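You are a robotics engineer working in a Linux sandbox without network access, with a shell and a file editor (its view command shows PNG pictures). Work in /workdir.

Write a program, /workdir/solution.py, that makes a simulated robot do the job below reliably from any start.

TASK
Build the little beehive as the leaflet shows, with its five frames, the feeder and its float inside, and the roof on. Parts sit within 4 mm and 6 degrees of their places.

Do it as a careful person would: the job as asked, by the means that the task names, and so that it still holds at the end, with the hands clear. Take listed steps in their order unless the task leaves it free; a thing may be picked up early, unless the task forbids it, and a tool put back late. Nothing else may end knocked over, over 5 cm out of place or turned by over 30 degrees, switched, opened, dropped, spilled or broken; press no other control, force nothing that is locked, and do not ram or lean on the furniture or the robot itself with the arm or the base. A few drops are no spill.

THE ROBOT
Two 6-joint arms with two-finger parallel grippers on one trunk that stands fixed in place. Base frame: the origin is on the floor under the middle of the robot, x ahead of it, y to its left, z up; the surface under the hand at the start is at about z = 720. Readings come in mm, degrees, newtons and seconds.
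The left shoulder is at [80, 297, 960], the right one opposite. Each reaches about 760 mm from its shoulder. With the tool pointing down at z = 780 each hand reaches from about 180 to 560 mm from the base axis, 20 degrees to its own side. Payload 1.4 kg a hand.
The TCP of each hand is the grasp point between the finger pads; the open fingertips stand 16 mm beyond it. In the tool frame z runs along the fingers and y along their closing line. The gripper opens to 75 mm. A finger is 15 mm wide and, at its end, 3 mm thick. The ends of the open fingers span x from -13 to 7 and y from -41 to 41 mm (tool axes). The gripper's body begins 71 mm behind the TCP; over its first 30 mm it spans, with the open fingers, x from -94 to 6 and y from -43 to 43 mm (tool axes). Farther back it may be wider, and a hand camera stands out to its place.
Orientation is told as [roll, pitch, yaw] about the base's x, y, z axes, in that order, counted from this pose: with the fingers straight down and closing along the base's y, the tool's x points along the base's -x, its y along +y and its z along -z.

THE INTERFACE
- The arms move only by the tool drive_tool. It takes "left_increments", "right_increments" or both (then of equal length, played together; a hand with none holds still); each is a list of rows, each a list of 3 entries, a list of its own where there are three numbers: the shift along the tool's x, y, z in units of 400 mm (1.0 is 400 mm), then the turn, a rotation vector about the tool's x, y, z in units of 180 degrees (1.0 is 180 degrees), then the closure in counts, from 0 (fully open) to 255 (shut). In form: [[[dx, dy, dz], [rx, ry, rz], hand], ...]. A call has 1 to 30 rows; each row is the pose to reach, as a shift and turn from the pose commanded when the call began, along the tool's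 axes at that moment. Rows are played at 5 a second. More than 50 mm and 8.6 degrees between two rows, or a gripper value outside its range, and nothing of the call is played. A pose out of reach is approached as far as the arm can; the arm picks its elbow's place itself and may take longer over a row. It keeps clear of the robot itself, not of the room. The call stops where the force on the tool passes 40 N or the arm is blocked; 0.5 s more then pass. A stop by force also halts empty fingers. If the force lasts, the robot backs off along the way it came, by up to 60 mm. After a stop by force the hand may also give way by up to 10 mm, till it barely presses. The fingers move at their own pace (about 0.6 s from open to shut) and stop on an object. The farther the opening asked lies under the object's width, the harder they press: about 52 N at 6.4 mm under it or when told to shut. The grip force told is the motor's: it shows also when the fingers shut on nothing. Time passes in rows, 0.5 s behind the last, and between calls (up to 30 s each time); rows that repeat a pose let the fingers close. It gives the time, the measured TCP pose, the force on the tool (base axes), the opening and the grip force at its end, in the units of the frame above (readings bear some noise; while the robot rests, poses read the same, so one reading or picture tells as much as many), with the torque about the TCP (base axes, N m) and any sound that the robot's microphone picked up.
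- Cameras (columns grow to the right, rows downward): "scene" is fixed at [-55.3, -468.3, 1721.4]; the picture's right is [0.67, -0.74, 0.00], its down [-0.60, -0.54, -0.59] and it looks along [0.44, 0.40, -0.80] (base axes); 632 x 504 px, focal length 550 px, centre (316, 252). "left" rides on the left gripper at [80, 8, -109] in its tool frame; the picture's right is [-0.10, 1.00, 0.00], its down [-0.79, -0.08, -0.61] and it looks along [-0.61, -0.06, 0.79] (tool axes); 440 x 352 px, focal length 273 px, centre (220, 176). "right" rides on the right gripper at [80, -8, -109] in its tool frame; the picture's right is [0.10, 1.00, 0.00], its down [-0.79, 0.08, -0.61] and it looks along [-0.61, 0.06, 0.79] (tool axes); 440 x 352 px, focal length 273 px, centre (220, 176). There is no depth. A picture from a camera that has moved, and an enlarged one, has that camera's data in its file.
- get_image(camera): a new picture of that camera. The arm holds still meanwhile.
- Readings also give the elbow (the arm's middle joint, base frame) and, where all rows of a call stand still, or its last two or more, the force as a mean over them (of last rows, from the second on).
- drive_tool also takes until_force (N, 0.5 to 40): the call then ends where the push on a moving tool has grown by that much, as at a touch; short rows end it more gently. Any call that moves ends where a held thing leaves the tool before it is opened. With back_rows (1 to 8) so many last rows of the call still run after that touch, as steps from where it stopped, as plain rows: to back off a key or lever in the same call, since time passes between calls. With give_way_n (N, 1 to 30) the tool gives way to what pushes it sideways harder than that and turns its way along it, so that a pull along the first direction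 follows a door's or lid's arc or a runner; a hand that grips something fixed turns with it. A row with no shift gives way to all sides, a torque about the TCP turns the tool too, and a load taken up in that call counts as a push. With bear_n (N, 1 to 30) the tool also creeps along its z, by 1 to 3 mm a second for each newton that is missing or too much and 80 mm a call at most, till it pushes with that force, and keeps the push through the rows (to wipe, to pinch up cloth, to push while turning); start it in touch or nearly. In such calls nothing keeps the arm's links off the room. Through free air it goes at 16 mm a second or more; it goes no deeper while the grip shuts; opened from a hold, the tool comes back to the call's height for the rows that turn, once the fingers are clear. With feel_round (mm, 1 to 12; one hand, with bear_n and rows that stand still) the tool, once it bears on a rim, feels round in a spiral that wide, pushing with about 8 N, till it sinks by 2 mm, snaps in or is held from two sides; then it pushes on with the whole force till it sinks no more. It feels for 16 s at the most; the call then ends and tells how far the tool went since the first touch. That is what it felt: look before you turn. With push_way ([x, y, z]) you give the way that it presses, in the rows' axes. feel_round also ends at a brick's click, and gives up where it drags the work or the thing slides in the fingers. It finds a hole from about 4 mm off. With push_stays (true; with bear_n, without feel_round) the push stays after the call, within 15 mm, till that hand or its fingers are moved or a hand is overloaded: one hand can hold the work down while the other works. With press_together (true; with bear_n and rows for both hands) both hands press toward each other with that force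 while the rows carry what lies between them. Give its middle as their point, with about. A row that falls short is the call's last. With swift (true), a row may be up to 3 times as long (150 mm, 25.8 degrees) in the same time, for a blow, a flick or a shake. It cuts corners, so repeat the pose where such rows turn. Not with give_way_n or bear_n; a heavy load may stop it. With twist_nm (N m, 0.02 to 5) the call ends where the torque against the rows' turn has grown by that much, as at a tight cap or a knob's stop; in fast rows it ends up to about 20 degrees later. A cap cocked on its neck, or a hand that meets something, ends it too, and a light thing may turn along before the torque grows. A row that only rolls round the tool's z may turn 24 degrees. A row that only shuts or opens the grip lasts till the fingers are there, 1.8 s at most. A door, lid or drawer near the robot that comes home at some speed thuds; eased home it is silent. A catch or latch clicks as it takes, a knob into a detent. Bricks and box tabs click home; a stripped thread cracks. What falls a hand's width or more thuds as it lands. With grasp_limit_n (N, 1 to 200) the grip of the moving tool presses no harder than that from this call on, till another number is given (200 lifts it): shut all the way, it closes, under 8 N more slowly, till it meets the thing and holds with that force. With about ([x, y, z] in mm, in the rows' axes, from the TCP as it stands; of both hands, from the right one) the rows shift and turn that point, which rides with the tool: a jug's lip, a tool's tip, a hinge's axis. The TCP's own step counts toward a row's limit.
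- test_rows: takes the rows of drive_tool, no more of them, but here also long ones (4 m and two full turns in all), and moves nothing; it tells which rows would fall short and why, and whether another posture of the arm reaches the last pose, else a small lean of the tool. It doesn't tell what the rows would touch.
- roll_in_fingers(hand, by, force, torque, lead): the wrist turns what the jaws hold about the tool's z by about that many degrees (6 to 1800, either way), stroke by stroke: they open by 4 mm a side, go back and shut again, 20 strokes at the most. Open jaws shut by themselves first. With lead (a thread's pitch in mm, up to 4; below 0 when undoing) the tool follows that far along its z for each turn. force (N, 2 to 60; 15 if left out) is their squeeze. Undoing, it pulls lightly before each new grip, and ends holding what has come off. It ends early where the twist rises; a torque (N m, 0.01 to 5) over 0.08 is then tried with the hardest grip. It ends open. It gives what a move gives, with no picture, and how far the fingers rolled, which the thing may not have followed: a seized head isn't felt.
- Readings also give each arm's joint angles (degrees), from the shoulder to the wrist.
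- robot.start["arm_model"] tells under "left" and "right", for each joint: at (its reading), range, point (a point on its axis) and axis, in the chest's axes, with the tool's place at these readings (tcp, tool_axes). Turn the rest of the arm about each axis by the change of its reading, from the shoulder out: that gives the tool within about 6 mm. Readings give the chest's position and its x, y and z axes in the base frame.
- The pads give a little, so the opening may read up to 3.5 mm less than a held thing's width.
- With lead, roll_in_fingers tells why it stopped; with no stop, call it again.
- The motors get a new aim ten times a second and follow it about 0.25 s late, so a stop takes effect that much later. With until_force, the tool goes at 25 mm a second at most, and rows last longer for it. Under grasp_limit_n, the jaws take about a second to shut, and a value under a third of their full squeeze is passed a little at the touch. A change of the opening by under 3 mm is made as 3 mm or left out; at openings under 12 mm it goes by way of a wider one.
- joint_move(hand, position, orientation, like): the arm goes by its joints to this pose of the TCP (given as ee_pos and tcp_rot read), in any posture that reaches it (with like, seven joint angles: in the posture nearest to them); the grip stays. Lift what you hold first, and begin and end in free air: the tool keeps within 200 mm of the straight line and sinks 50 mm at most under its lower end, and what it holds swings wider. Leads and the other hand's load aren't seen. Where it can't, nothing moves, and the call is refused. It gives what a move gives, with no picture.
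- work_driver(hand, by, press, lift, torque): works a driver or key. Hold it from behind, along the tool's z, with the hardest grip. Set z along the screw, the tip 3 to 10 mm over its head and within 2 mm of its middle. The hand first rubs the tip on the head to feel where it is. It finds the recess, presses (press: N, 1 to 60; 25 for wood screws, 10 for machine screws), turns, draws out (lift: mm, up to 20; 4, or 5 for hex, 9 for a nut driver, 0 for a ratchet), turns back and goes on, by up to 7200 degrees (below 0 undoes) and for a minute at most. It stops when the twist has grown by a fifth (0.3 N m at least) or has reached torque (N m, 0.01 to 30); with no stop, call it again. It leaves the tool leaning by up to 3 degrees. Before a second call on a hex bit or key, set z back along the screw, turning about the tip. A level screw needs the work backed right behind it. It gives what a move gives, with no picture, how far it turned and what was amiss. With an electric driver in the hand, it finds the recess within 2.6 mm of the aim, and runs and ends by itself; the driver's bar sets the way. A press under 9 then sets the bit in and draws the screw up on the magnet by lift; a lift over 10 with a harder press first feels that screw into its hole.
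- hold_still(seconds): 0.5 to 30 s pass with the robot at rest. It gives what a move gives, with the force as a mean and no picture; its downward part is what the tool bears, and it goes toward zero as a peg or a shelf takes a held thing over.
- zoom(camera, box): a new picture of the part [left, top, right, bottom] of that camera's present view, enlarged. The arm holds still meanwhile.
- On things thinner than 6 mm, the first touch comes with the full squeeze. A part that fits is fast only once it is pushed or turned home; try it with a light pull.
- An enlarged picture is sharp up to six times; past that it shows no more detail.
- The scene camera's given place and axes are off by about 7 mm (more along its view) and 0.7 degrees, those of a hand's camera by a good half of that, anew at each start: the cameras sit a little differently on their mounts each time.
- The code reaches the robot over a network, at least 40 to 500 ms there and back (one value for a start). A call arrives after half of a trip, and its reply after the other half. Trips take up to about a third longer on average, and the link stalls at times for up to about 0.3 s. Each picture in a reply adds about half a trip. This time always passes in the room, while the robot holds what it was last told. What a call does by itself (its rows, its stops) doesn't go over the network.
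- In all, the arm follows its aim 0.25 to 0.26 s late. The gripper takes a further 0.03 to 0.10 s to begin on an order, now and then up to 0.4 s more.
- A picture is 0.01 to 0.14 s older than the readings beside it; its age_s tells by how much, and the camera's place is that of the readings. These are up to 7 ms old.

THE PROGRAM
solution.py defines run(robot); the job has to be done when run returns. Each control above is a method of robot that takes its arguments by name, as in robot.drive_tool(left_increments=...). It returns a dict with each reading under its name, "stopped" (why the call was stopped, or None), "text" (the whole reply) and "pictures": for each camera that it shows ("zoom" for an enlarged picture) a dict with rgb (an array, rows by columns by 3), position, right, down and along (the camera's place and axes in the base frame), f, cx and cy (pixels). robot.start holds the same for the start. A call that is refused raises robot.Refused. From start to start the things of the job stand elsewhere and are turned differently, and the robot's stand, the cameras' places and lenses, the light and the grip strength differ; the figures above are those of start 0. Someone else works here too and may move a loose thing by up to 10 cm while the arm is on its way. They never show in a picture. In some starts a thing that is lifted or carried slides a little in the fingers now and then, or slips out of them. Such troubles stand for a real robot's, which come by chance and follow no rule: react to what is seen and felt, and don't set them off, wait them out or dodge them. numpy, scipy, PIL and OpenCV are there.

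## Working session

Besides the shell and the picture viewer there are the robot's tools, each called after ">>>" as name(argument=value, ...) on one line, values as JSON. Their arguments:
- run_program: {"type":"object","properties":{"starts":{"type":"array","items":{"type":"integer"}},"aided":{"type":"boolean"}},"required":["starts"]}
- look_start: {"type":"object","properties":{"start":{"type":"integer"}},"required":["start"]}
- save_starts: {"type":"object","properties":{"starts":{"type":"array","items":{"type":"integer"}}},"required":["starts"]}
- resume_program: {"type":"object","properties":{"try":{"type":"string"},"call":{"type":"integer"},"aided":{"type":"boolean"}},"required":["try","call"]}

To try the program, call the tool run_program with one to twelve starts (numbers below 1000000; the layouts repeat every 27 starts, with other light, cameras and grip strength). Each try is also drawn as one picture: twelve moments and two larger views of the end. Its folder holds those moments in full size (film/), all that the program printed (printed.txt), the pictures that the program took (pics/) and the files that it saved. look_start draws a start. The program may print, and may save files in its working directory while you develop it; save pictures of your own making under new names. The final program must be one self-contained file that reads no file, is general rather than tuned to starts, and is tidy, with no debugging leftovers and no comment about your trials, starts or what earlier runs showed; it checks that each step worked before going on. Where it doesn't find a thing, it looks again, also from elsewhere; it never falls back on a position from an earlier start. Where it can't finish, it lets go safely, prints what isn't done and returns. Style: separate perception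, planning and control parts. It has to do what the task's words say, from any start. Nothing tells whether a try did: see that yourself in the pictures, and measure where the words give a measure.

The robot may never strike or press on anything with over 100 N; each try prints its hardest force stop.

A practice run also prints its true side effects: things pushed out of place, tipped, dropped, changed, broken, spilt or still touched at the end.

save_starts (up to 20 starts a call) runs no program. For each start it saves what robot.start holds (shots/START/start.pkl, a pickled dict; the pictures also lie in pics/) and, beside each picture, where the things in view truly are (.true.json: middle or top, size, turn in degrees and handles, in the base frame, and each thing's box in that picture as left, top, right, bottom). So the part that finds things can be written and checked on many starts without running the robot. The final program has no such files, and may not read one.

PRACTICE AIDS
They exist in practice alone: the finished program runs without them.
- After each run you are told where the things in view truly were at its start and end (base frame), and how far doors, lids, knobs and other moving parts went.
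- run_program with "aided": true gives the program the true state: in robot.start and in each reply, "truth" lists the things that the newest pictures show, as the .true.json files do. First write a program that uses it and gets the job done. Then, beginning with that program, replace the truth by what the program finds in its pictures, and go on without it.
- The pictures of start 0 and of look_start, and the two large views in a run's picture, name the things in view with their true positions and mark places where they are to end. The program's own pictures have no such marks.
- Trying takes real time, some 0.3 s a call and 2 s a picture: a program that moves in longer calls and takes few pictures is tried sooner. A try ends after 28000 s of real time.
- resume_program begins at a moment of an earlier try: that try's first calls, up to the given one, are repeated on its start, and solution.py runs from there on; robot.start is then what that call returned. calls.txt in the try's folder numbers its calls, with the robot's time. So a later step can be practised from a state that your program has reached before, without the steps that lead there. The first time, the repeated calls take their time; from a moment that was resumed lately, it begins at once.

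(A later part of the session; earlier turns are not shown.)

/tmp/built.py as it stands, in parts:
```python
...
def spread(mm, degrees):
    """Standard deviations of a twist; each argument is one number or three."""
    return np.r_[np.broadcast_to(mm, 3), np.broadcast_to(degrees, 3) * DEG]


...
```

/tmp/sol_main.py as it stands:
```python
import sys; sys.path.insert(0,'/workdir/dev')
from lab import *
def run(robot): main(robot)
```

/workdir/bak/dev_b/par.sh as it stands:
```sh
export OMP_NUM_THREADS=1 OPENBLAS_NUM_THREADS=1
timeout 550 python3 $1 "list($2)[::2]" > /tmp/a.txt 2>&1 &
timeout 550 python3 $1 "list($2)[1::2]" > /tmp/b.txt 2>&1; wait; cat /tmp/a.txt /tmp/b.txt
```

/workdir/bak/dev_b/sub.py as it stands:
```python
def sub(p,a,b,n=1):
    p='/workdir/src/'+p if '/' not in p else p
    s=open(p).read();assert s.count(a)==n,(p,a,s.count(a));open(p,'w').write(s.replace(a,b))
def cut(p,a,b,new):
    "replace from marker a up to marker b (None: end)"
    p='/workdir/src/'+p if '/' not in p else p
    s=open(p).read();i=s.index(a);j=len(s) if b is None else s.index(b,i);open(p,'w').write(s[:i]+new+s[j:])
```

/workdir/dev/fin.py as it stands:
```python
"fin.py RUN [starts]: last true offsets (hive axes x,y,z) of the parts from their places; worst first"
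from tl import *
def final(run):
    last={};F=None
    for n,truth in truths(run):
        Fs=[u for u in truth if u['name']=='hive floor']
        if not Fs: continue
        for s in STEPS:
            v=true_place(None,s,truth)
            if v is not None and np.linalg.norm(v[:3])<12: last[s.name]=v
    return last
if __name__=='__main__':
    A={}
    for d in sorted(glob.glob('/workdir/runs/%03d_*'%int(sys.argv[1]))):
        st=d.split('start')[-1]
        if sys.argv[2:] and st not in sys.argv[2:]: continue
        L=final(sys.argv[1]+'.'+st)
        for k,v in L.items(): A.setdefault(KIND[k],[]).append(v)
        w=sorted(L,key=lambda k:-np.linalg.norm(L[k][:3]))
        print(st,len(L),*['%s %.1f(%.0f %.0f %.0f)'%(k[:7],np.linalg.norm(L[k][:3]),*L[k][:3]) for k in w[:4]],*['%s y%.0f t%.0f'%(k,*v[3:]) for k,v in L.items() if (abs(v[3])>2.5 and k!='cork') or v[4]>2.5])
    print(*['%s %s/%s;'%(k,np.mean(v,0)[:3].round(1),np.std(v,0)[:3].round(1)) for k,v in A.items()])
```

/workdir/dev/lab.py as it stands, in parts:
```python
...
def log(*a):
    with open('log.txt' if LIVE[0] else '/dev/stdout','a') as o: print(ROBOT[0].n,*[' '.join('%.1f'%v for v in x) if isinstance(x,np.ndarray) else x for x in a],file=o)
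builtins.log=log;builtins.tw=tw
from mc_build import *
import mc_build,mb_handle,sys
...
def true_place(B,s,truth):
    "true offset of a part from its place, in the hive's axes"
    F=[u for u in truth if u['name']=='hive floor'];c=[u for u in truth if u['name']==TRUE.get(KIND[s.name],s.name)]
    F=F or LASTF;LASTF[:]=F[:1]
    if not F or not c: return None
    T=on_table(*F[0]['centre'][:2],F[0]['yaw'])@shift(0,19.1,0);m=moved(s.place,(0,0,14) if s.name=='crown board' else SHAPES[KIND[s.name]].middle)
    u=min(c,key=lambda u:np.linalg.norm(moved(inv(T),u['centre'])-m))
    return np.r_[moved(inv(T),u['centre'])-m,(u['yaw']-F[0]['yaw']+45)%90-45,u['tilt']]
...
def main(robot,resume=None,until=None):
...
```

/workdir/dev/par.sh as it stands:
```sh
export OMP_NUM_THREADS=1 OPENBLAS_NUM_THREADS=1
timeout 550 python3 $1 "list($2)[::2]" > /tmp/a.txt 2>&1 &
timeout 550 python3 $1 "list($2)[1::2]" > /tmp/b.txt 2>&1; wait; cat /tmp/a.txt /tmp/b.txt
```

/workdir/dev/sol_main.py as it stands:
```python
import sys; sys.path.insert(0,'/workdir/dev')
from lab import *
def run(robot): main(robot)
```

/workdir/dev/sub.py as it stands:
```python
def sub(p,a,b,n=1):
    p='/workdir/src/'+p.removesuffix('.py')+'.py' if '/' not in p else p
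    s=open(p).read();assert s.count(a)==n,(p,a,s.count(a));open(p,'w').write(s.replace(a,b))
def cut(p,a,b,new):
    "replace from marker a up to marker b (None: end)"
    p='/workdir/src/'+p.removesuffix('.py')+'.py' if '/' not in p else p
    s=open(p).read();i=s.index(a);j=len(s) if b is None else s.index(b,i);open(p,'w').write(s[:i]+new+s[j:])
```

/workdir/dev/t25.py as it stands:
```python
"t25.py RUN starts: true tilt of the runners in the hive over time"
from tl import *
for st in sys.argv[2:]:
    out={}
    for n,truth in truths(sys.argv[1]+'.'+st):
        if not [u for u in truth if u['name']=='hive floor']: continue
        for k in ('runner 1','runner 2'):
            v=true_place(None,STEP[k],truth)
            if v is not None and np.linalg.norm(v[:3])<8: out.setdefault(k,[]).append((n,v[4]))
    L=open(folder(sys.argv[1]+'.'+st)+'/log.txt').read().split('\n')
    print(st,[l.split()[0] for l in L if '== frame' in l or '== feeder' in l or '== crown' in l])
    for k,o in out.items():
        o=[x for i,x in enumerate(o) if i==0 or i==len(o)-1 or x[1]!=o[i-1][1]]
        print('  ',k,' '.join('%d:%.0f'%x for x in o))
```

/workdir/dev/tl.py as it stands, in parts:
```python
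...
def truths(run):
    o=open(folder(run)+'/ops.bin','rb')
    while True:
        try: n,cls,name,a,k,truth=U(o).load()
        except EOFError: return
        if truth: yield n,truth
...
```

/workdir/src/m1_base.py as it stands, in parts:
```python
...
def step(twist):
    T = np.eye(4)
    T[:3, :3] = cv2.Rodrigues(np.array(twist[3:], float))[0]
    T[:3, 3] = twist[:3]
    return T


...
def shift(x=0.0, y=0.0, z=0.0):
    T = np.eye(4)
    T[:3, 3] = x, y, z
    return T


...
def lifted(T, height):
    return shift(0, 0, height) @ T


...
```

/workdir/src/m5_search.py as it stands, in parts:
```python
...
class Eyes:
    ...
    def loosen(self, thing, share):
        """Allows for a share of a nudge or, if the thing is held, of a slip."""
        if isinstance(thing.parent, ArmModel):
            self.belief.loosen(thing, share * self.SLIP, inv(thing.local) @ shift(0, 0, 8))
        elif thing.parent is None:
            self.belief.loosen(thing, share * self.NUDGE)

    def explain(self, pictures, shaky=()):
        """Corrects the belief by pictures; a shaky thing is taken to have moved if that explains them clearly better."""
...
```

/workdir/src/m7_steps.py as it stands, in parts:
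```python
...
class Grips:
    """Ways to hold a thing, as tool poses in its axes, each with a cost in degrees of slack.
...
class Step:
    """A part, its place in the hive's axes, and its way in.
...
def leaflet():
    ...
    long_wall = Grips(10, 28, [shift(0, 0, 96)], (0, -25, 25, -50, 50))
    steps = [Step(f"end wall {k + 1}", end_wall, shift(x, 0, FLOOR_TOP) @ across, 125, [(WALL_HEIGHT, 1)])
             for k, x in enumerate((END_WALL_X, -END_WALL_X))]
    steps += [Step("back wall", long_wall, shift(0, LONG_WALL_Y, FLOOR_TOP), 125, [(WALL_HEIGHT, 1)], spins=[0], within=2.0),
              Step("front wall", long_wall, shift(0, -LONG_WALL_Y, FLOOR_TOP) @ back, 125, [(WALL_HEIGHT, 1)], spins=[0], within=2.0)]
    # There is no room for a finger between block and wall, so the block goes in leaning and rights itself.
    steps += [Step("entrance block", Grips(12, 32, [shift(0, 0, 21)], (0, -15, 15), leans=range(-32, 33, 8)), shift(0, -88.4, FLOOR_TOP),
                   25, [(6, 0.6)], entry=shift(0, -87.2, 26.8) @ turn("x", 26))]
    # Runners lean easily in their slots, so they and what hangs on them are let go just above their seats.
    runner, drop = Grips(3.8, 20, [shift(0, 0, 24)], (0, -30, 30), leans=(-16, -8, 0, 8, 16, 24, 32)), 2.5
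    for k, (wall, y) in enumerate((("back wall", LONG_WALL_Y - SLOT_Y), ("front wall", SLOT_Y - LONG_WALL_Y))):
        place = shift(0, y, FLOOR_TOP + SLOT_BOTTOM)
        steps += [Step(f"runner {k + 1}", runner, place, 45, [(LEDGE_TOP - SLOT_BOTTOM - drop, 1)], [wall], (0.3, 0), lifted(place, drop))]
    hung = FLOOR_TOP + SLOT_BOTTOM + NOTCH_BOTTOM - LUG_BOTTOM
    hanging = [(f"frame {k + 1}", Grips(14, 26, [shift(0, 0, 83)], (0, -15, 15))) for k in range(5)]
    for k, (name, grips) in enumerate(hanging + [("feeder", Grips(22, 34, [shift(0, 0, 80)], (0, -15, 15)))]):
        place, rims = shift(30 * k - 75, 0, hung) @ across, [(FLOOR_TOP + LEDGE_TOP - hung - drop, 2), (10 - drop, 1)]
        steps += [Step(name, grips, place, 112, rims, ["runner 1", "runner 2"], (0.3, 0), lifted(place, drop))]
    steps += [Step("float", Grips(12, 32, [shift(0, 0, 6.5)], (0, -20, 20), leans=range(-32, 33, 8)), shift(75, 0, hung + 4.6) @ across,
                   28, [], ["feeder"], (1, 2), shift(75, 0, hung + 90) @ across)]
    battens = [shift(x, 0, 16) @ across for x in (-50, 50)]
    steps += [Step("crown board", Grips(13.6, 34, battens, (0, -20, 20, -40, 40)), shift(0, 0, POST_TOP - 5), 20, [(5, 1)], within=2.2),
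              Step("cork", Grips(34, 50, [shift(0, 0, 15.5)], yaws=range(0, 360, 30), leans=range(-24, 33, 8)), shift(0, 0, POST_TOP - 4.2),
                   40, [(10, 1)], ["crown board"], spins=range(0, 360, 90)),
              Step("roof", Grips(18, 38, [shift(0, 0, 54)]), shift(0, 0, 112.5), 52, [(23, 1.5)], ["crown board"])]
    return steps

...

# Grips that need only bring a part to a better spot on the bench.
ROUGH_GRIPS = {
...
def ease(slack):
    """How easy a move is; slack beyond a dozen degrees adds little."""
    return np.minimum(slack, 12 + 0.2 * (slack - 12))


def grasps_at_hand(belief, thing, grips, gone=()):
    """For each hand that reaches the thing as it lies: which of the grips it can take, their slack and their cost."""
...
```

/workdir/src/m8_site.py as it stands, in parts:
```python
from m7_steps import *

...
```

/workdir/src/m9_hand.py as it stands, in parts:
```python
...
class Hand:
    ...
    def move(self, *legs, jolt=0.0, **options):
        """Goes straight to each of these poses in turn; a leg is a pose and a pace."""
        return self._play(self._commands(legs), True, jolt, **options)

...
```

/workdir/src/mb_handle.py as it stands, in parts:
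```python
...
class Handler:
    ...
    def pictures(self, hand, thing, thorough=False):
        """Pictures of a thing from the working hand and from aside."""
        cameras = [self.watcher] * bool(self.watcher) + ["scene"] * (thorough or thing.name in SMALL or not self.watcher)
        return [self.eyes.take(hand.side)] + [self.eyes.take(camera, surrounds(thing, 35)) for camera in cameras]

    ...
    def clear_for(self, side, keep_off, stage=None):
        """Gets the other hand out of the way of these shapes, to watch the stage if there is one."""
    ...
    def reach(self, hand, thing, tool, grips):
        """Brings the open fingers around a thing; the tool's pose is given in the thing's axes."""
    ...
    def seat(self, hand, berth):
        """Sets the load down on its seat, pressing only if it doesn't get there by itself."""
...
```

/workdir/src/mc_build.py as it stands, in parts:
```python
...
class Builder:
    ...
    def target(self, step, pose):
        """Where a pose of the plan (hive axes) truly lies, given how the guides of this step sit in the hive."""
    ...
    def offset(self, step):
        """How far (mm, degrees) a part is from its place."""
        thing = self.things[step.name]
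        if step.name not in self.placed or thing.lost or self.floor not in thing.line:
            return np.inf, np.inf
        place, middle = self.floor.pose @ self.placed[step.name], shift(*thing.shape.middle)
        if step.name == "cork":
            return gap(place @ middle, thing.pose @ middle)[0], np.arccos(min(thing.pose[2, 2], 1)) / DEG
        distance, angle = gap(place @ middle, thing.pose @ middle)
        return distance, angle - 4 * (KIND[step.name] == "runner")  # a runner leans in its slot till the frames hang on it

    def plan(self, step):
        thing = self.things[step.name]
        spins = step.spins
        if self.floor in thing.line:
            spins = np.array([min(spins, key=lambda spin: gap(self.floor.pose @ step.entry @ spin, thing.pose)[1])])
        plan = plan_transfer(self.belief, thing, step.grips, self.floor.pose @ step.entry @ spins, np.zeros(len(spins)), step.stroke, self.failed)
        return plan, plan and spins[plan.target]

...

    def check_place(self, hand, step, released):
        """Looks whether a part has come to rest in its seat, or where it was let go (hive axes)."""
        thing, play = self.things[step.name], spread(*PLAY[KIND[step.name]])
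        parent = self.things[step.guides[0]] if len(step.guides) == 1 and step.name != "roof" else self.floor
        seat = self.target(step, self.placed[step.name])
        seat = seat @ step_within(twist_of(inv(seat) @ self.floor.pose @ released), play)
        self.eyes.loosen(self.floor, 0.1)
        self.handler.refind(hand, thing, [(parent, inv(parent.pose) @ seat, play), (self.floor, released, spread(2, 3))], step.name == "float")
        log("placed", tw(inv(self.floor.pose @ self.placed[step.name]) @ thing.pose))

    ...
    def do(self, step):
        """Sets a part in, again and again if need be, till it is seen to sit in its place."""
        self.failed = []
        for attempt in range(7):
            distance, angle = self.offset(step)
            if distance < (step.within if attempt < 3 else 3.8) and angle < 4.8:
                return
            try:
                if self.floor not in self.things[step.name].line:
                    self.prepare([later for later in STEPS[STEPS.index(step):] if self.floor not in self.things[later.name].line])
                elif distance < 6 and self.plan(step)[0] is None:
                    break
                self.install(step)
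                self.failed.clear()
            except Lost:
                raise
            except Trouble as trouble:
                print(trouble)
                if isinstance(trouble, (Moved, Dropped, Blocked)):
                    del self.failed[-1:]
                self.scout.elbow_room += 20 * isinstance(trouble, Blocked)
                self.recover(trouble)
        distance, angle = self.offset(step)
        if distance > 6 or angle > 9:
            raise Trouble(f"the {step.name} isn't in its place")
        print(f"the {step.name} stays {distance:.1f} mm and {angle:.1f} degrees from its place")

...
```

```bash
cd /workdir; cat > /tmp/e3.py <<'E'
import sys;sys.path.insert(0,'/workdir/dev')
from sub import *
sub('m7_steps','''# Grips that need only''','''# Where the shut fingertips stand beside a runner's teeth, and the gap that they leave to them.
BESIDE_RUNNER, RUNNER_GAP = Grips(0, 0, [shift(0, y, 24) for y in (-10, 10)], (0, -30, 30), leans=range(-16, 33, 8)), 3.6

# Grips that need only''')
sub('mc_build','''    def check_place(''','''    def right_runner(self, step):
        """Pushes a runner that leans away from its wall upright with the shut fingertips."""
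        runner, side = self.things[step.name], self.handler.watcher or "left"
        for _ in range(4):
            self.belief.loosen(runner, spread(*PLAY["runner"]))
            self.eyes.explain(self.handler.pictures(self.hands[side], runner, thorough=True))
            lean = -np.sign(step.place[1, 3]) * (inv(self.floor.pose) @ runner.pose)[1, 2] / DEG
            log("lean", step.name, "%.1f" % lean)
            options = [(cost - ease(slack), side, grip) for side, *free in grasps_at_hand(self.belief, runner, BESIDE_RUNNER)
                       for grip, slack, cost in zip(*free)]
            if lean < 2.2 or not options:
                return
            _, side, grip = min(options)
            hand, tool = self.hands[side], BESIDE_RUNNER.held[grip]
            self.handler.clear_for(side, ())
            self.handler.reach(hand, runner, tool, BESIDE_RUNNER)
            upright = self.target(step, self.placed[step.name])
            pushed = upright @ shift(0, -np.sign(tool[1, 3]) * (RUNNER_GAP + 0.4), 0) @ tool
            hand.move((pushed, (1.5, 1.5)), (pushed, hand.CREEP), (lifted(runner.pose @ tool, 3), hand.CREEP), (lifted(pushed, HOVER), hand.SLOW))

    def check_place(''')
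sub('mc_build','''                elif distance < 6 and self.plan(step)[0] is None:
                    break
''','''                elif distance < 6 and self.plan(step)[0] is None:
                    break
                if step.name == "frame 1":
                    for name in step.guides:
                        self.right_runner(STEP[name])
''')
E
python3 /tmp/e3.py; cat > solution.py <<'E'
import sys; sys.path.insert(0,'/workdir/dev')
from lab import *
def run(robot): main(robot,resume=('32.57',410),until='float')
E
ls runs/032_start57/cp*
```

```text
runs/032_start57/cp347.pkl
runs/032_start57/cp386.pkl
runs/032_start57/cp410.pkl
runs/032_start57/cp441.pkl
runs/032_start57/cp478.pkl
runs/032_start57/cp516.pkl
runs/032_start57/cp557.pkl
runs/032_start57/cp587.pkl
runs/032_start57/cp621.pkl
runs/032_start57/cp644.pkl
```

>>> resume_program(try="032_start57", call=410, aided=true)

```text
start 57: the program ran to its end; ended at 857 s after 246 calls; force stops 0; side effects: none; picture: runs/033_start57/film.png
truly, at the start (base frame, mm): hive floor middle [409.0, 161.0, 785.0], turned 170.0 degrees; hive end wall middle [425.0, 530.0, 785.0], turned -90.0 degrees; hive end wall middle [425.0, 493.0, 785.0], turned -90.0 degrees; hive front wall middle [425.0, 449.0, 785.0], turned 0.0 degrees; hive back wall middle [425.0, 396.0, 785.0], turned 0.0 degrees; notched runner middle [425.0, 353.0, 743.0], turned 0.0 degrees; notched runner middle [425.0, 320.0, 743.0], turned 0.0 degrees; comb frame middle [455.0, -22.0, 774.0], turned -90.0 degrees; comb frame middle [455.0, -62.0, 774.0], turned -90.0 degrees; comb frame middle [455.0, -102.0, 774.0], turned -90.0 degrees; comb frame middle [455.0, -142.0, 774.0], turned -90.0 degrees; comb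 frame middle [455.0, -182.0, 774.0], turned -90.0 degrees; syrup feeder middle [455.0, -222.0, 774.0], turned -90.0 degrees; feeder float middle [277.0, -261.0, 726.0], turned 108.0 degrees; entrance block middle [230.0, 275.0, 735.0], turned 112.0 degrees; crown board middle [573.0, 744.0, 734.0], turned -155.0 degrees
truly, at the end (base frame, mm): hive floor middle [341.0, 114.0, 785.0], turned -152.0 degrees; hive end wall middle [444.0, 147.0, 792.0], turned -152.0 degrees; hive end wall middle [256.0, 47.0, 792.0], turned -152.0 degrees; hive front wall middle [318.0, 159.0, 792.0], turned 28.0 degrees; hive back wall middle [382.0, 37.0, 792.0], turned -152.0 degrees; notched runner middle [320.0, 154.0, 828.0], turned 28.0 degrees; notched runner middle [379.0, 42.0, 828.0], turned 28.0 degrees; comb frame middle [416.0, 133.0, 795.0], turned -152.0 degrees; comb frame middle [389.0, 118.0, 795.0], turned -152.0 degrees; comb frame middle [363.0, 104.0, 795.0], turned -152.0 degrees; comb frame middle [336.0, 91.0, 795.0], turned 28.0 degrees; comb frame middle [310.0, 77.0, 795.0], turned 28.0 degrees; syrup feeder middle [283.0, 63.0, 795.0], turned 28.0 degrees; feeder float middle [277.0, -261.0, 726.0], turned 108.0 degrees; entrance block middle [308.0, 175.0, 750.0], turned -152.0 degrees; crown board middle [573.0, 744.0, 734.0], turned -155.0 degrees
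done
```

```bash
cd /workdir; grep -E " lean | reach runner|TRUE|!!|PRINT|NOTE" runs/033_start57/log.txt | cut -c1-100 | head -40; cd dev; OMP_NUM_THREADS=1 python3 t25.py 33 57
```

```text
413 lean runner 1 5.2
420 reach runner 1 -0.4 -1.0 -1.6 0.1 0.2 0.1
422 reach runner 1 0.3 -0.7 0.1 0.0 0.2 0.1
425 lean runner 1 1.6
427 lean runner 2 0.5
464 TRUE frame 1 -0.1 -0.7 1.3 0.0 0.0
500 TRUE frame 2 -0.1 0.4 1.3 0.0 0.0
537 TRUE frame 3 0.3 0.1 1.3 0.0 0.0
578 TRUE frame 4 0.2 -1.1 1.3 0.0 0.0
614 TRUE frame 5 -0.3 -1.0 1.3 0.0 0.0
652 TRUE feeder 0.2 -1.3 1.2 0.0 0.0
57 ['410', '464', '500', '537', '578', '614']
   runner 1 413:6 425:0 464:5 652:5
   runner 2 413:1 417:0 464:3 607:1 652:1
```

```bash
cd /workdir/dev; cat > t26.py <<'E'
"t26.py GLOB: true runner tilts at the start of each step from frame 1 on, and at the end"
from tl import *
for d in sorted(sum((glob.glob('/workdir/runs/'+g) for g in sys.argv[1:]),[])):
    run='%d.%s'%(int(d[14:17]),d.split('start')[-1]);last={};out=[]
    if not os.path.exists(d+'/ops.bin'): continue
    L=open(d+'/log.txt').read().split('\n');marks=[int(l.split()[0]) for l in L if ' plan frame 1' in l][:1]+[int(l.split()[0]) for l in L if any('== '+k in l for k in ('frame 2','frame 3','frame 4','frame 5','feeder','float'))]
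    for n,truth in truths(run):
        while marks and n>marks[0]: marks.pop(0);out.append(''.join('%d'%last.get(k,9) for k in (1,2)))
        if not [u for u in truth if u['name']=='hive floor']: continue
        for k in (1,2):
            v=true_place(None,STEP['runner %d'%k],truth)
            if v is not None and np.linalg.norm(v[:3])<5: last[k]=v[4]
    if out: print(run,*out,'end',''.join('%d'%last.get(k,9) for k in (1,2)))
E
OMP_NUM_THREADS=1 python3 t26.py '024*' '028*' '03*'
```

```text
24.11 60 30 02 02 20 02 10 end 00
24.12 66 66 46 16 05 05 end 05
24.2 60 30 03 02 20 20 10 end 00
24.7 60 60 60 60 60 60 50 end 50
28.12 06 26 06 04 04 04 04 end 10
28.27 66 56 56 16 06 06 06 end 06
28.28 06 16 05 12 02 10 10 end 00
28.29 40 01 01 00 00 00 00 end 00
28.34 00 00 10 00 00 00 00 end 00
28.38 06 06 06 06 06 05 05 end 03
28.4 06 06 05 05 06 06 06 end 06
28.5 00 00 00 00 00 00 00 end 00
28.6 66 66 46 16 05 04 03 end 04
28.8 66 62 62 62 61 61 60 end 60
28.9 00 40 05 40 13 03 30 end 02
30.5 60 60 60 40 14 03 40 end 40
31.54 06 06 06 03 02 20 01 end 02
31.56 06 30 21 10 10 00 00 end 00
31.57 06 06 05 05 05 04 04 end 15
31.58 00 05 04 22 40 03 03 end 04
31.59 00 00 00 00 00 00 00 end 00
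31.60 66 56 46 26 06 05 end 05
31.61 60 60 30 40 04 04 04 end 04
31.62 06 06 05 05 06 06 06 end 06
31.63 60 05 05 06 06 06 06 end 05
31.64 60 60 50 60 60 60 60 end 60
31.66 06 06 06 40 40 30 30 end 20
31.67 06 06 30 30 03 30 30 end 20
32.57 62 53 44 54 53 52 52 end 52
33.57 00 53 53 53 53 51 end 51
```

```bash
cd /workdir; cat > /tmp/e4.py <<'E'
import sys;sys.path.insert(0,'/workdir/dev')
from sub import *
cut('m7_steps','''    # Runners lean easily''','''    steps += [Step("float"''','''    # A finger has hardly room between runner and wall, so the runner is let go just above its seat.
    runner, drop = Grips(3.8, 20, [shift(0, 0, 24)], (0, -30, 30), leans=(-16, -8, 0, 8, 16, 24, 32)), 2.5
    for k, (wall, y) in enumerate((("back wall", LONG_WALL_Y - SLOT_Y), ("front wall", SLOT_Y - LONG_WALL_Y))):
        place = shift(0, y, FLOOR_TOP + SLOT_BOTTOM)
        steps += [Step(f"runner {k + 1}", runner, place, 45, [(LEDGE_TOP - SLOT_BOTTOM - drop, 1)], [wall], (0.3, 0), lifted(place, drop))]
    hung = FLOOR_TOP + SLOT_BOTTOM + NOTCH_BOTTOM - LUG_BOTTOM
    hanging = {"stroke": 114, "rims": [(FLOOR_TOP + LEDGE_TOP - hung, 2), (10, 1)], "guides": ["runner 1", "runner 2"], "leeway": (0.3, 0)}
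    frame = Grips(14, 26, [shift(0, 0, 83)], (0, -15, 15))
    steps += [Step(f"frame {k + 1}", frame, shift(30 * k - 75, 0, hung) @ across, **hanging) for k in range(5)]
    steps += [Step("feeder", Grips(22, 34, [shift(0, 0, 80)], (0, -15, 15)), shift(75, 0, hung) @ across, **hanging)]
''')
sub('mc_build','''        return distance, angle - 4 * (KIND[step.name] == "runner")  # a runner leans in its slot till the frames hang on it
''','''        return distance, angle - 4 * (KIND[step.name] == "runner")  # a runner that leans is righted before the frames go in
''')
E
python3 /tmp/e4.py; cd dev; bash par.sh fake.py "range(20,30)" 2>&1 | tail -12; cd ..; cp dev/sol_main.py solution.py
```

```text
20 ok 525,220 52s 258 
22 ok 475,220 49s 249 
24 ok 375,220 36s 261 
26 ok 525,270 47s 267 
28 ok 475,370 36s 263 end wal[site 12 [ 346  120 -152]] crown b[aside crown board left 351 [390 750]] {('ARM', 'float', 'set_down', 'hover', 'travel'): -3, ('ARM', 'float', 'install', 'set_down', 'hover'): -2, ('ARM', 'float', 'do', 'install', 'let_go'): -2, ('END', 'crown board', 'set_aside', 'take', 'take'): -24, ('END', 'roof', 'install', 'take', 'take'): -2}
21 ok 375,320 41s 262 
23 ok 375,320 34s 249 end wal[site 13 [ 342  141 -145]] {('END', 'roof', 'install', 'take', 'take'): -6}
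25 ok 425,170 37s 253 
27 ok 375,320 39s 262 
29 ok 525,170 58s 270 
```

>>> run_program(starts=[81,82,83,84,85,86,87,88,89,91,92,93], aided=true)

```text
start 81: the program ran to its end; ended at 1390 s after 901 calls; force stops 0; side effects: none; picture: runs/034_start81/film.png
truly, at the start (base frame, mm): hive floor middle [484.0, 207.0, 785.0], turned 179.0 degrees; hive end wall middle [475.0, 580.0, 785.0], turned -90.0 degrees; hive end wall middle [475.0, 543.0, 785.0], turned -90.0 degrees; hive front wall middle [475.0, 500.0, 785.0], turned 0.0 degrees; hive back wall middle [475.0, 447.0, 785.0], turned 0.0 degrees; notched runner middle [475.0, 403.0, 743.0], turned 0.0 degrees; notched runner middle [475.0, 370.0, 743.0], turned 0.0 degrees; comb frame middle [505.0, 28.0, 774.0], turned -90.0 degrees; comb frame middle [505.0, -12.0, 774.0], turned -90.0 degrees; comb frame middle [505.0, -52.0, 774.0], turned -90.0 degrees; comb frame middle [505.0, -92.0, 774.0], turned -90.0 degrees; comb frame middle [505.0, -132.0, 774.0], turned -90.0 degrees; syrup feeder middle [505.0, -172.0, 774.0], turned -90.0 degrees; feeder float middle [348.0, -10.0, 726.0], turned -3.0 degrees; entrance block middle [309.0, 352.0, 735.0], turned -97.0 degrees; crown board middle [557.0, 756.0, 734.0], turned 158.0 degrees
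truly, at the end (base frame, mm): hive floor middle [323.0, 199.0, 785.0], turned -155.0 degrees; hive front wall middle [304.0, 246.0, 792.0], turned 25.0 degrees; entrance block middle [294.0, 261.0, 750.0], turned -155.0 degrees; hive roof middle [331.0, 181.0, 867.0], turned -156.0 degrees
527 the frame 3 won't go home
done

start 82: the program ran to its end; ended at 1206 s after 761 calls; force stops 0; side effects: none; picture: runs/034_start82/film.png
truly, at the start (base frame, mm): hive floor middle [475.0, 43.0, 785.0], turned -81.0 degrees; hive end wall middle [525.0, 430.0, 785.0], turned -90.0 degrees; hive end wall middle [525.0, 393.0, 785.0], turned -90.0 degrees; hive front wall middle [525.0, 349.0, 785.0], turned 0.0 degrees; hive back wall middle [525.0, 296.0, 785.0], turned 0.0 degrees; notched runner middle [525.0, 253.0, 743.0], turned 0.0 degrees; notched runner middle [525.0, 220.0, 743.0], turned 0.0 degrees; comb frame middle [555.0, -122.0, 774.0], turned -90.0 degrees; comb frame middle [555.0, -162.0, 774.0], turned -90.0 degrees; comb frame middle [555.0, -202.0, 774.0], turned -90.0 degrees; comb frame middle [555.0, -242.0, 774.0], turned -90.0 degrees; comb frame middle [555.0, -282.0, 774.0], turned -90.0 degrees; syrup feeder middle [555.0, -322.0, 774.0], turned -90.0 degrees; feeder float middle [355.0, -189.0, 726.0], turned -141.0 degrees; entrance block middle [338.0, 241.0, 735.0], turned 118.0 degrees; crown board middle [493.0, 624.0, 734.0], turned -132.0 degrees
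truly, at the end (base frame, mm): hive floor middle [418.0, 69.0, 785.0], turned 177.0 degrees; hive back wall middle [416.0, -19.0, 792.0], turned 177.0 degrees; comb frame middle [433.0, 50.0, 794.0], turned -2.0 degrees; comb frame middle [404.0, 52.0, 794.0], turned -2.0 degrees; crown board middle [418.0, 51.0, 859.0], turned 177.0 degrees; feed hole cork middle [418.0, 51.0, 858.0], turned 139.0 degrees; hive roof middle [418.0, 52.0, 867.0], turned -3.0 degrees
done

start 83: the program ran to its end; ended at 1186 s after 776 calls; force stops 0; side effects: none; picture: runs/034_start83/film.png
truly, at the start (base frame, mm): hive floor middle [441.0, 185.0, 785.0], turned 97.0 degrees; hive end wall middle [475.0, 580.0, 785.0], turned -90.0 degrees; hive end wall middle [475.0, 543.0, 785.0], turned -90.0 degrees; hive front wall middle [475.0, 500.0, 785.0], turned 0.0 degrees; hive back wall middle [475.0, 447.0, 785.0], turned 0.0 degrees; notched runner middle [475.0, 403.0, 743.0], turned 0.0 degrees; notched runner middle [475.0, 370.0, 743.0], turned 0.0 degrees; comb frame middle [505.0, 28.0, 774.0], turned -90.0 degrees; comb frame middle [505.0, -12.0, 774.0], turned -90.0 degrees; comb frame middle [505.0, -52.0, 774.0], turned -90.0 degrees; comb frame middle [505.0, -92.0, 774.0], turned -90.0 degrees; comb frame middle [505.0, -132.0, 774.0], turned -90.0 degrees; syrup feeder middle [505.0, -172.0, 774.0], turned -90.0 degrees; feeder float middle [291.0, -266.0, 726.0], turned 158.0 degrees; entrance block middle [291.0, 600.0, 735.0], turned 76.0 degrees; crown board middle [513.0, 765.0, 734.0], turned 152.0 degrees
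truly, at the end (base frame, mm): hive floor middle [360.0, 186.0, 785.0], turned -89.0 degrees; hive end wall middle [382.0, 80.0, 792.0], turned -89.0 degrees; hive front wall middle [310.0, 185.0, 792.0], turned 91.0 degrees; entrance block middle [292.0, 185.0, 750.0], turned -89.0 degrees; crown board middle [380.0, 186.0, 859.0], turned 91.0 degrees; feed hole cork middle [379.0, 186.0, 858.0], turned -82.0 degrees; hive roof middle [381.0, 188.0, 867.0], turned 91.0 degrees
132 the end wall 2 has slipped out of the fingers
333 the runner 2 has slipped out of the fingers
done

start 84: the program ran to its end; ended at 1223 s after 764 calls; force stops 0; side effects: none; picture: runs/034_start84/film.png
truly, at the start (base frame, mm): hive floor middle [409.0, 161.0, 785.0], turned 170.0 degrees; hive end wall middle [425.0, 530.0, 785.0], turned -90.0 degrees; hive end wall middle [425.0, 493.0, 785.0], turned -90.0 degrees; hive front wall middle [425.0, 449.0, 785.0], turned 0.0 degrees; hive back wall middle [425.0, 396.0, 785.0], turned 0.0 degrees; notched runner middle [425.0, 353.0, 743.0], turned 0.0 degrees; notched runner middle [425.0, 320.0, 743.0], turned 0.0 degrees; comb frame middle [455.0, -22.0, 774.0], turned -90.0 degrees; comb frame middle [455.0, -62.0, 774.0], turned -90.0 degrees; comb frame middle [455.0, -102.0, 774.0], turned -90.0 degrees; comb frame middle [455.0, -142.0, 774.0], turned -90.0 degrees; comb frame middle [455.0, -182.0, 774.0], turned -90.0 degrees; syrup feeder middle [455.0, -222.0, 774.0], turned -90.0 degrees; feeder float middle [277.0, -261.0, 726.0], turned 108.0 degrees; crown board middle [573.0, 744.0, 734.0], turned -155.0 degrees; feed hole cork middle [224.0, -64.0, 732.0], turned 98.0 degrees
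truly, at the end (base frame, mm): hive floor middle [341.0, 114.0, 785.0], turned -152.0 degrees; hive front wall middle [318.0, 159.0, 792.0], turned 28.0 degrees; entrance block middle [309.0, 174.0, 750.0], turned -152.0 degrees; crown board middle [351.0, 98.0, 859.0], turned -151.0 degrees; feed hole cork middle [351.0, 98.0, 858.0], turned 38.0 degrees; hive roof middle [351.0, 99.0, 867.0], turned 29.0 degrees
done

start 85: the program ran to its end; ended at 1017 s after 711 calls; force stops 0; side effects: none; picture: runs/034_start85/film.png
truly, at the start (base frame, mm): hive floor middle [420.0, 146.0, 785.0], turned -95.0 degrees; hive end wall middle [425.0, 530.0, 785.0], turned -90.0 degrees; hive end wall middle [425.0, 493.0, 785.0], turned -90.0 degrees; hive front wall middle [425.0, 449.0, 785.0], turned 0.0 degrees; hive back wall middle [425.0, 396.0, 785.0], turned 0.0 degrees; notched runner middle [425.0, 353.0, 743.0], turned 0.0 degrees; notched runner middle [425.0, 320.0, 743.0], turned 0.0 degrees; comb frame middle [455.0, -22.0, 774.0], turned -90.0 degrees; comb frame middle [455.0, -62.0, 774.0], turned -90.0 degrees; comb frame middle [455.0, -102.0, 774.0], turned -90.0 degrees; comb frame middle [455.0, -142.0, 774.0], turned -90.0 degrees; comb frame middle [455.0, -182.0, 774.0], turned -90.0 degrees; syrup feeder middle [455.0, -222.0, 774.0], turned -90.0 degrees; feeder float middle [279.0, -66.0, 726.0], turned 123.0 degrees; entrance block middle [241.0, 377.0, 735.0], turned -153.0 degrees; crown board middle [479.0, 719.0, 734.0], turned 161.0 degrees
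truly, at the end (base frame, mm): hive floor middle [415.0, 146.0, 785.0], turned -95.0 degrees; hive end wall middle [428.0, 39.0, 792.0], turned -95.0 degrees; hive front wall middle [365.0, 151.0, 792.0], turned 85.0 degrees; entrance block middle [346.0, 152.0, 750.0], turned 85.0 degrees; crown board middle [435.0, 143.0, 859.0], turned 86.0 degrees; feed hole cork middle [435.0, 143.0, 858.0], turned -161.0 degrees; hive roof middle [435.0, 146.0, 867.0], turned -94.0 degrees
done

start 86: the program ran to its end; ended at 1015 s after 776 calls; force stops 0; side effects: none; picture: runs/034_start86/film.png
truly, at the start (base frame, mm): hive floor middle [293.0, 14.0, 785.0], turned -86.0 degrees; hive end wall middle [375.0, 380.0, 785.0], turned -90.0 degrees; hive end wall middle [375.0, 343.0, 785.0], turned -90.0 degrees; hive front wall middle [375.0, 299.0, 785.0], turned 0.0 degrees; hive back wall middle [375.0, 246.0, 785.0], turned 0.0 degrees; notched runner middle [375.0, 203.0, 743.0], turned 0.0 degrees; notched runner middle [375.0, 170.0, 743.0], turned 0.0 degrees; comb frame middle [405.0, -172.0, 774.0], turned -90.0 degrees; comb frame middle [405.0, -212.0, 774.0], turned -90.0 degrees; comb frame middle [405.0, -252.0, 774.0], turned -90.0 degrees; comb frame middle [405.0, -292.0, 774.0], turned -90.0 degrees; comb frame middle [405.0, -332.0, 774.0], turned -90.0 degrees; syrup feeder middle [405.0, -372.0, 774.0], turned -90.0 degrees; feeder float middle [247.0, -292.0, 726.0], turned -180.0 degrees; entrance block middle [193.0, 360.0, 735.0], turned -31.0 degrees; crown board middle [442.0, 559.0, 734.0], turned -117.0 degrees
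truly, at the end (base frame, mm): hive floor middle [325.0, 15.0, 785.0], turned -164.0 degrees; hive end wall middle [228.0, -33.0, 792.0], turned -164.0 degrees; comb frame middle [346.0, 1.0, 794.0], turned 16.0 degrees; crown board middle [331.0, -4.0, 859.0], turned -164.0 degrees; feed hole cork middle [331.0, -4.0, 858.0], turned -65.0 degrees; hive roof middle [330.0, -4.0, 867.0], turned -164.0 degrees
done

start 87: the program ran to its end; ended at 1014 s after 724 calls; force stops 0; side effects: none; picture: runs/034_start87/film.png
truly, at the start (base frame, mm): hive floor middle [373.0, 181.0, 785.0], turned -91.0 degrees; hive end wall middle [375.0, 580.0, 785.0], turned -90.0 degrees; hive end wall middle [375.0, 543.0, 785.0], turned -90.0 degrees; hive front wall middle [375.0, 499.0, 785.0], turned 0.0 degrees; hive back wall middle [375.0, 446.0, 785.0], turned 0.0 degrees; notched runner middle [375.0, 403.0, 743.0], turned 0.0 degrees; notched runner middle [375.0, 370.0, 743.0], turned 0.0 degrees; comb frame middle [405.0, 28.0, 774.0], turned -90.0 degrees; comb frame middle [405.0, -12.0, 774.0], turned -90.0 degrees; comb frame middle [405.0, -52.0, 774.0], turned -90.0 degrees; comb frame middle [405.0, -92.0, 774.0], turned -90.0 degrees; comb frame middle [405.0, -132.0, 774.0], turned -90.0 degrees; syrup feeder middle [405.0, -172.0, 774.0], turned -90.0 degrees; feeder float middle [211.0, -1.0, 726.0], turned 29.0 degrees; crown board middle [370.0, 747.0, 734.0], turned 31.0 degrees; feed hole cork middle [244.0, -100.0, 732.0], turned -127.0 degrees
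truly, at the end (base frame, mm): hive floor middle [321.0, 216.0, 785.0], turned -141.0 degrees; hive end wall middle [252.0, 133.0, 792.0], turned -141.0 degrees; hive front wall middle [290.0, 256.0, 792.0], turned 39.0 degrees; hive roof middle [334.0, 202.0, 867.0], turned 39.0 degrees
done

start 88: the program ran to its end; ended at 1338 s after 734 calls; force stops 0; side effects: none; picture: runs/034_start88/film.png
truly, at the start (base frame, mm): hive floor middle [465.0, -10.0, 785.0], turned 178.0 degrees; hive end wall middle [475.0, 380.0, 785.0], turned -90.0 degrees; hive end wall middle [475.0, 343.0, 785.0], turned -90.0 degrees; hive front wall middle [475.0, 299.0, 785.0], turned 0.0 degrees; hive back wall middle [475.0, 246.0, 785.0], turned 0.0 degrees; notched runner middle [475.0, 203.0, 743.0], turned 0.0 degrees; notched runner middle [475.0, 170.0, 743.0], turned 0.0 degrees; comb frame middle [505.0, -172.0, 774.0], turned -90.0 degrees; comb frame middle [505.0, -212.0, 774.0], turned -90.0 degrees; comb frame middle [505.0, -252.0, 774.0], turned -90.0 degrees; comb frame middle [505.0, -292.0, 774.0], turned -90.0 degrees; comb frame middle [505.0, -332.0, 774.0], turned -90.0 degrees; syrup feeder middle [505.0, -372.0, 774.0], turned -90.0 degrees; feeder float middle [285.0, 4.0, 726.0], turned -7.0 degrees; entrance block middle [296.0, 374.0, 735.0], turned 107.0 degrees; crown board middle [500.0, 566.0, 734.0], turned -52.0 degrees
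truly, at the end (base frame, mm): hive floor middle [331.0, 19.0, 785.0], turned -173.0 degrees; hive end wall middle [228.0, -14.0, 792.0], turned -173.0 degrees; hive front wall middle [326.0, 69.0, 792.0], turned 7.0 degrees; comb frame middle [320.0, -2.0, 794.0], turned 7.0 degrees; entrance block middle [322.0, 86.0, 750.0], turned 7.0 degrees; crown board middle [334.0, 0.0, 859.0], turned -173.0 degrees; feed hole cork middle [334.0, 0.0, 858.0], turned 167.0 degrees; hive roof middle [332.0, 1.0, 867.0], turned -173.0 degrees
done

start 89: the program ran to its end; ended at 1348 s after 856 calls; force stops 0; side effects: none; picture: runs/034_start89/film.png
truly, at the start (base frame, mm): hive floor middle [400.0, 50.0, 785.0], turned -100.0 degrees; hive end wall middle [375.0, 430.0, 785.0], turned -90.0 degrees; hive end wall middle [375.0, 393.0, 785.0], turned -90.0 degrees; hive front wall middle [375.0, 350.0, 785.0], turned 0.0 degrees; hive back wall middle [375.0, 297.0, 785.0], turned 0.0 degrees; notched runner middle [375.0, 253.0, 743.0], turned 0.0 degrees; notched runner middle [375.0, 220.0, 743.0], turned 0.0 degrees; comb frame middle [405.0, -122.0, 774.0], turned -90.0 degrees; comb frame middle [405.0, -162.0, 774.0], turned -90.0 degrees; comb frame middle [405.0, -202.0, 774.0], turned -90.0 degrees; comb frame middle [405.0, -242.0, 774.0], turned -90.0 degrees; comb frame middle [405.0, -282.0, 774.0], turned -90.0 degrees; syrup feeder middle [405.0, -322.0, 774.0], turned -90.0 degrees; feeder float middle [216.0, -296.0, 726.0], turned -119.0 degrees; entrance block middle [187.0, 229.0, 735.0], turned 114.0 degrees; crown board middle [373.0, 632.0, 734.0], turned 35.0 degrees
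truly, at the end (base frame, mm): hive floor middle [393.0, 51.0, 785.0], turned -99.0 degrees; hive front wall middle [343.0, 57.0, 792.0], turned 81.0 degrees; entrance block middle [325.0, 62.0, 750.0], turned 81.0 degrees; crown board middle [412.0, 48.0, 859.0], turned -99.0 degrees; feed hole cork middle [413.0, 47.0, 858.0], turned 21.0 degrees; hive roof middle [413.0, 48.0, 867.0], turned -99.0 degrees
805 the roof has been moved
done

start 91: the program ran to its end; ended at 1107 s after 816 calls; force stops 0; side effects: none; picture: runs/034_start91/film.png
truly, at the start (base frame, mm): hive floor middle [520.0, 43.0, 785.0], turned -83.0 degrees; hive end wall middle [525.0, 430.0, 785.0], turned -90.0 degrees; hive end wall middle [525.0, 393.0, 785.0], turned -90.0 degrees; hive front wall middle [525.0, 349.0, 785.0], turned 0.0 degrees; hive back wall middle [525.0, 296.0, 785.0], turned 0.0 degrees; notched runner middle [525.0, 253.0, 743.0], turned 0.0 degrees; notched runner middle [525.0, 220.0, 743.0], turned 0.0 degrees; comb frame middle [555.0, -122.0, 774.0], turned -90.0 degrees; comb frame middle [555.0, -162.0, 774.0], turned -90.0 degrees; comb frame middle [555.0, -202.0, 774.0], turned -90.0 degrees; comb frame middle [555.0, -242.0, 774.0], turned -90.0 degrees; comb frame middle [555.0, -282.0, 774.0], turned -90.0 degrees; syrup feeder middle [555.0, -322.0, 774.0], turned -90.0 degrees; feeder float middle [335.0, -220.0, 726.0], turned -25.0 degrees; entrance block middle [321.0, 324.0, 735.0], turned 87.0 degrees; crown board middle [456.0, 598.0, 734.0], turned 8.0 degrees
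truly, at the end (base frame, mm): hive floor middle [403.0, 27.0, 785.0], turned -170.0 degrees; crown board middle [407.0, 7.0, 859.0], turned -170.0 degrees; feed hole cork middle [408.0, 7.0, 858.0], turned -92.0 degrees; hive roof middle [407.0, 7.0, 867.0], turned 10.0 degrees
68 the floor has been moved
done

start 92: the program ran to its end; ended at 1115 s after 706 calls; force stops 0; side effects: none; picture: runs/034_start92/film.png
truly, at the start (base frame, mm): hive floor middle [451.0, 100.0, 785.0], turned -95.0 degrees; hive end wall middle [475.0, 480.0, 785.0], turned -90.0 degrees; hive end wall middle [475.0, 443.0, 785.0], turned -90.0 degrees; hive front wall middle [475.0, 399.0, 785.0], turned 0.0 degrees; hive back wall middle [475.0, 346.0, 785.0], turned 0.0 degrees; notched runner middle [475.0, 303.0, 743.0], turned 0.0 degrees; notched runner middle [475.0, 270.0, 743.0], turned 0.0 degrees; comb frame middle [505.0, -72.0, 774.0], turned -90.0 degrees; comb frame middle [505.0, -112.0, 774.0], turned -90.0 degrees; comb frame middle [505.0, -152.0, 774.0], turned -90.0 degrees; comb frame middle [505.0, -192.0, 774.0], turned -90.0 degrees; comb frame middle [505.0, -232.0, 774.0], turned -90.0 degrees; syrup feeder middle [505.0, -272.0, 774.0], turned -90.0 degrees; feeder float middle [378.0, -124.0, 726.0], turned -169.0 degrees; entrance block middle [276.0, 157.0, 735.0], turned 50.0 degrees; crown board middle [458.0, 654.0, 734.0], turned 38.0 degrees
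truly, at the end (base frame, mm): hive floor middle [415.0, 91.0, 785.0], turned -94.0 degrees; hive end wall middle [443.0, 195.0, 792.0], turned -94.0 degrees; hive front wall middle [365.0, 95.0, 792.0], turned 86.0 degrees; entrance block middle [347.0, 96.0, 750.0], turned 86.0 degrees; crown board middle [434.0, 89.0, 859.0], turned -94.0 degrees; feed hole cork middle [435.0, 89.0, 858.0], turned 62.0 degrees; hive roof middle [433.0, 90.0, 867.0], turned -94.0 degrees
done

start 93: the program ran to its end; ended at 1171 s after 749 calls; force stops 0; side effects: none; picture: runs/034_start93/film.png
truly, at the start (base frame, mm): hive floor middle [371.0, 152.0, 785.0], turned -18.0 degrees; hive end wall middle [425.0, 530.0, 785.0], turned -90.0 degrees; hive end wall middle [425.0, 493.0, 785.0], turned -90.0 degrees; hive front wall middle [425.0, 450.0, 785.0], turned 0.0 degrees; hive back wall middle [425.0, 397.0, 785.0], turned 0.0 degrees; notched runner middle [425.0, 353.0, 743.0], turned 0.0 degrees; notched runner middle [425.0, 320.0, 743.0], turned 0.0 degrees; comb frame middle [455.0, -22.0, 774.0], turned -90.0 degrees; comb frame middle [455.0, -62.0, 774.0], turned -90.0 degrees; comb frame middle [455.0, -102.0, 774.0], turned -90.0 degrees; comb frame middle [455.0, -142.0, 774.0], turned -90.0 degrees; comb frame middle [455.0, -182.0, 774.0], turned -90.0 degrees; syrup feeder middle [455.0, -222.0, 774.0], turned -90.0 degrees; feeder float middle [319.0, -146.0, 726.0], turned -91.0 degrees; entrance block middle [255.0, 539.0, 735.0], turned 88.0 degrees; crown board middle [414.0, 719.0, 734.0], turned 64.0 degrees
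truly, at the end (base frame, mm): hive floor middle [326.0, 163.0, 785.0], turned -146.0 degrees; hive end wall middle [249.0, 88.0, 792.0], turned -146.0 degrees; crown board middle [337.0, 147.0, 859.0], turned 34.0 degrees; feed hole cork middle [337.0, 148.0, 858.0], turned 33.0 degrees; hive roof middle [336.0, 148.0, 867.0], turned 34.0 degrees
626 the crown board has been moved
642 the crown board has slipped out of the fingers
done
```

```bash
cd /workdir/dev; export OMP_NUM_THREADS=1; python3 fin.py 34 2>&1 | tail -14; python3 t26.py '034*'; grep -h -E " lean |NOTE|PRINT" ../runs/034_*/log.txt | awk '{ if ($2=="lean") printf "%s ", $5; else print "\n" $0 }' | cut -c1-170
```

```text
81 15 front w 2.7(-3 0 -0) frame 5 2.5(-2 -2 0) runner  2.3(-2 -0 0) end wal 1.7(0 2 -0)
82 15 back wa 2.8(-3 -1 -0) end wal 2.6(0 -3 -0) frame 4 2.4(-2 -1 0) runner  2.4(-2 -0 0)
83 16 frame 3 1.8(1 1 0) back wa 1.6(2 0 -0) frame 2 1.5(1 1 0) frame 4 1.5(1 1 0)
84 15 end wal 2.3(-1 2 -0) frame 5 1.8(-2 1 0) frame 4 1.6(-2 -0 0) feeder 1.6(-1 1 0)
85 15 feeder 3.5(-3 2 0) end wal 3.3(-1 3 -0) frame 4 2.8(-2 2 0) frame 1 2.4(-2 1 0) runner 2 y1 t4
86 15 feeder 2.2(-1 -2 0) frame 5 2.1(-1 -1 0) frame 1 1.7(-1 1 0) runner  1.6(-2 -0 0)
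87 17 back wa 2.3(-2 -1 -0) frame 5 2.2(-1 2 0) end wal 2.0(-0 2 -0) runner  1.9(-2 -1 0)
88 15 entranc 1.9(1 2 0) frame 2 1.8(-1 -1 0) back wa 1.7(-1 -1 -0) frame 4 1.6(-2 0 0)
89 17 front w 1.9(2 0 -0) runner  1.6(1 -1 0) frame 5 1.6(2 0 0) cork 1.6(1 1 0) runner 2 y0 t3
91 15 frame 5 2.3(-1 -1 1) runner  2.2(-1 -2 0) frame 4 2.0(-1 -1 1) end wal 1.8(-0 2 -0) runner 1 y0 t6
92 16 float 3.2(-0 3 -0) end wal 1.7(1 2 -0) feeder 1.7(-1 1 0) runner  1.4(-1 -1 0)
93 17 float 3.7(-4 -1 -0) frame 1 3.2(-3 2 0) feeder 3.1(-3 -0 0) frame 2 3.1(-2 2 0)
end wall [ 0.1  0.8 -0.2]/[0.5 1.1 0. ]; back wall [-0.8 -0.5 -0.2]/[1.2 0.5 0. ]; front wall [-0.7  0.3 -0.2]/[1.1 0.3 0. ]; entrance block [-0.   1.1  0.3]/[0.4 0.5 0. ]; runner [-0.8 -0.2  0.1]/[1.2 0.7 0. ]; frame [-0.9  0.1  0.4]/[1.  0.9 0.3]; feeder [-1.1  0.   0.3]/[1.2 1.1 0.3]; float [-0.4  0.2 -0. ]/[1.2 1.2 0. ]; crown board [-0.1  0.3  0.3]/[0.7 0.7 0. ]; cork [0.1 0.5 0.5]/[0.6 0.7 0. ]; roof [-0.5  0.   0.5]/[0.6 0.9 0. ];
34.81 00 10 00 00 00 00 00 end 00
34.82 00 01 00 00 10 00 00 end 00
34.83 00 40 40 03 40 04 30 end 01
34.84 00 02 01 01 20 10 01 end 00
34.85 00 40 40 04 05 05 04 end 04
34.86 00 00 00 00 00 00 00 end 10
34.87 00 10 20 02 10 00 00 end 00
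34.88 00 00 00 00 00 00 00 end 00
34.89 00 04 04 04 31 31 03 end 03
34.91 60 60 60 60 60 50 60 end 61
34.92 00 01 20 30 20 20 20 end 00
34.93 00 01 10 10 00 00 00 end 00
1.3 7.2 1.6 
527 PRINT the frame 3 won't go home
1.4 5.5 -0.1 
87 NOTE seek floor

132 PRINT the end wall 2 has slipped out of the fingers

136 NOTE refound end wall 2 wall rack -0.7 127.5 7.9 -0.2 0.1 0.2

333 PRINT the runner 2 has slipped out of the fingers

337 NOTE refound runner 2 runner rack -0.7 32.9 8.4 0.2 -0.0 -0.0
0.0 4.1 -0.3 5.6 0.3 4.7 -0.6 5.3 0.4 0.2 -0.2 5.2 4.8 5.6 6.7 0.9 0.2 4.9 -0.0 6.6 1.1 
88 NOTE hidden cork
-0.1 5.8 0.5 
799 NOTE seek roof

805 PRINT the roof has been moved

68 PRINT the floor has been moved
-1.3 1.4 -0.8 -0.2 -0.6 5.9 0.3 
614 NOTE seek crown board

626 PRINT the crown board has been moved

642 PRINT the crown board has slipped out of the fingers

645 NOTE refound crown board None 342.5 698.3 720.0 -0.0 -0.0 -160.7
```

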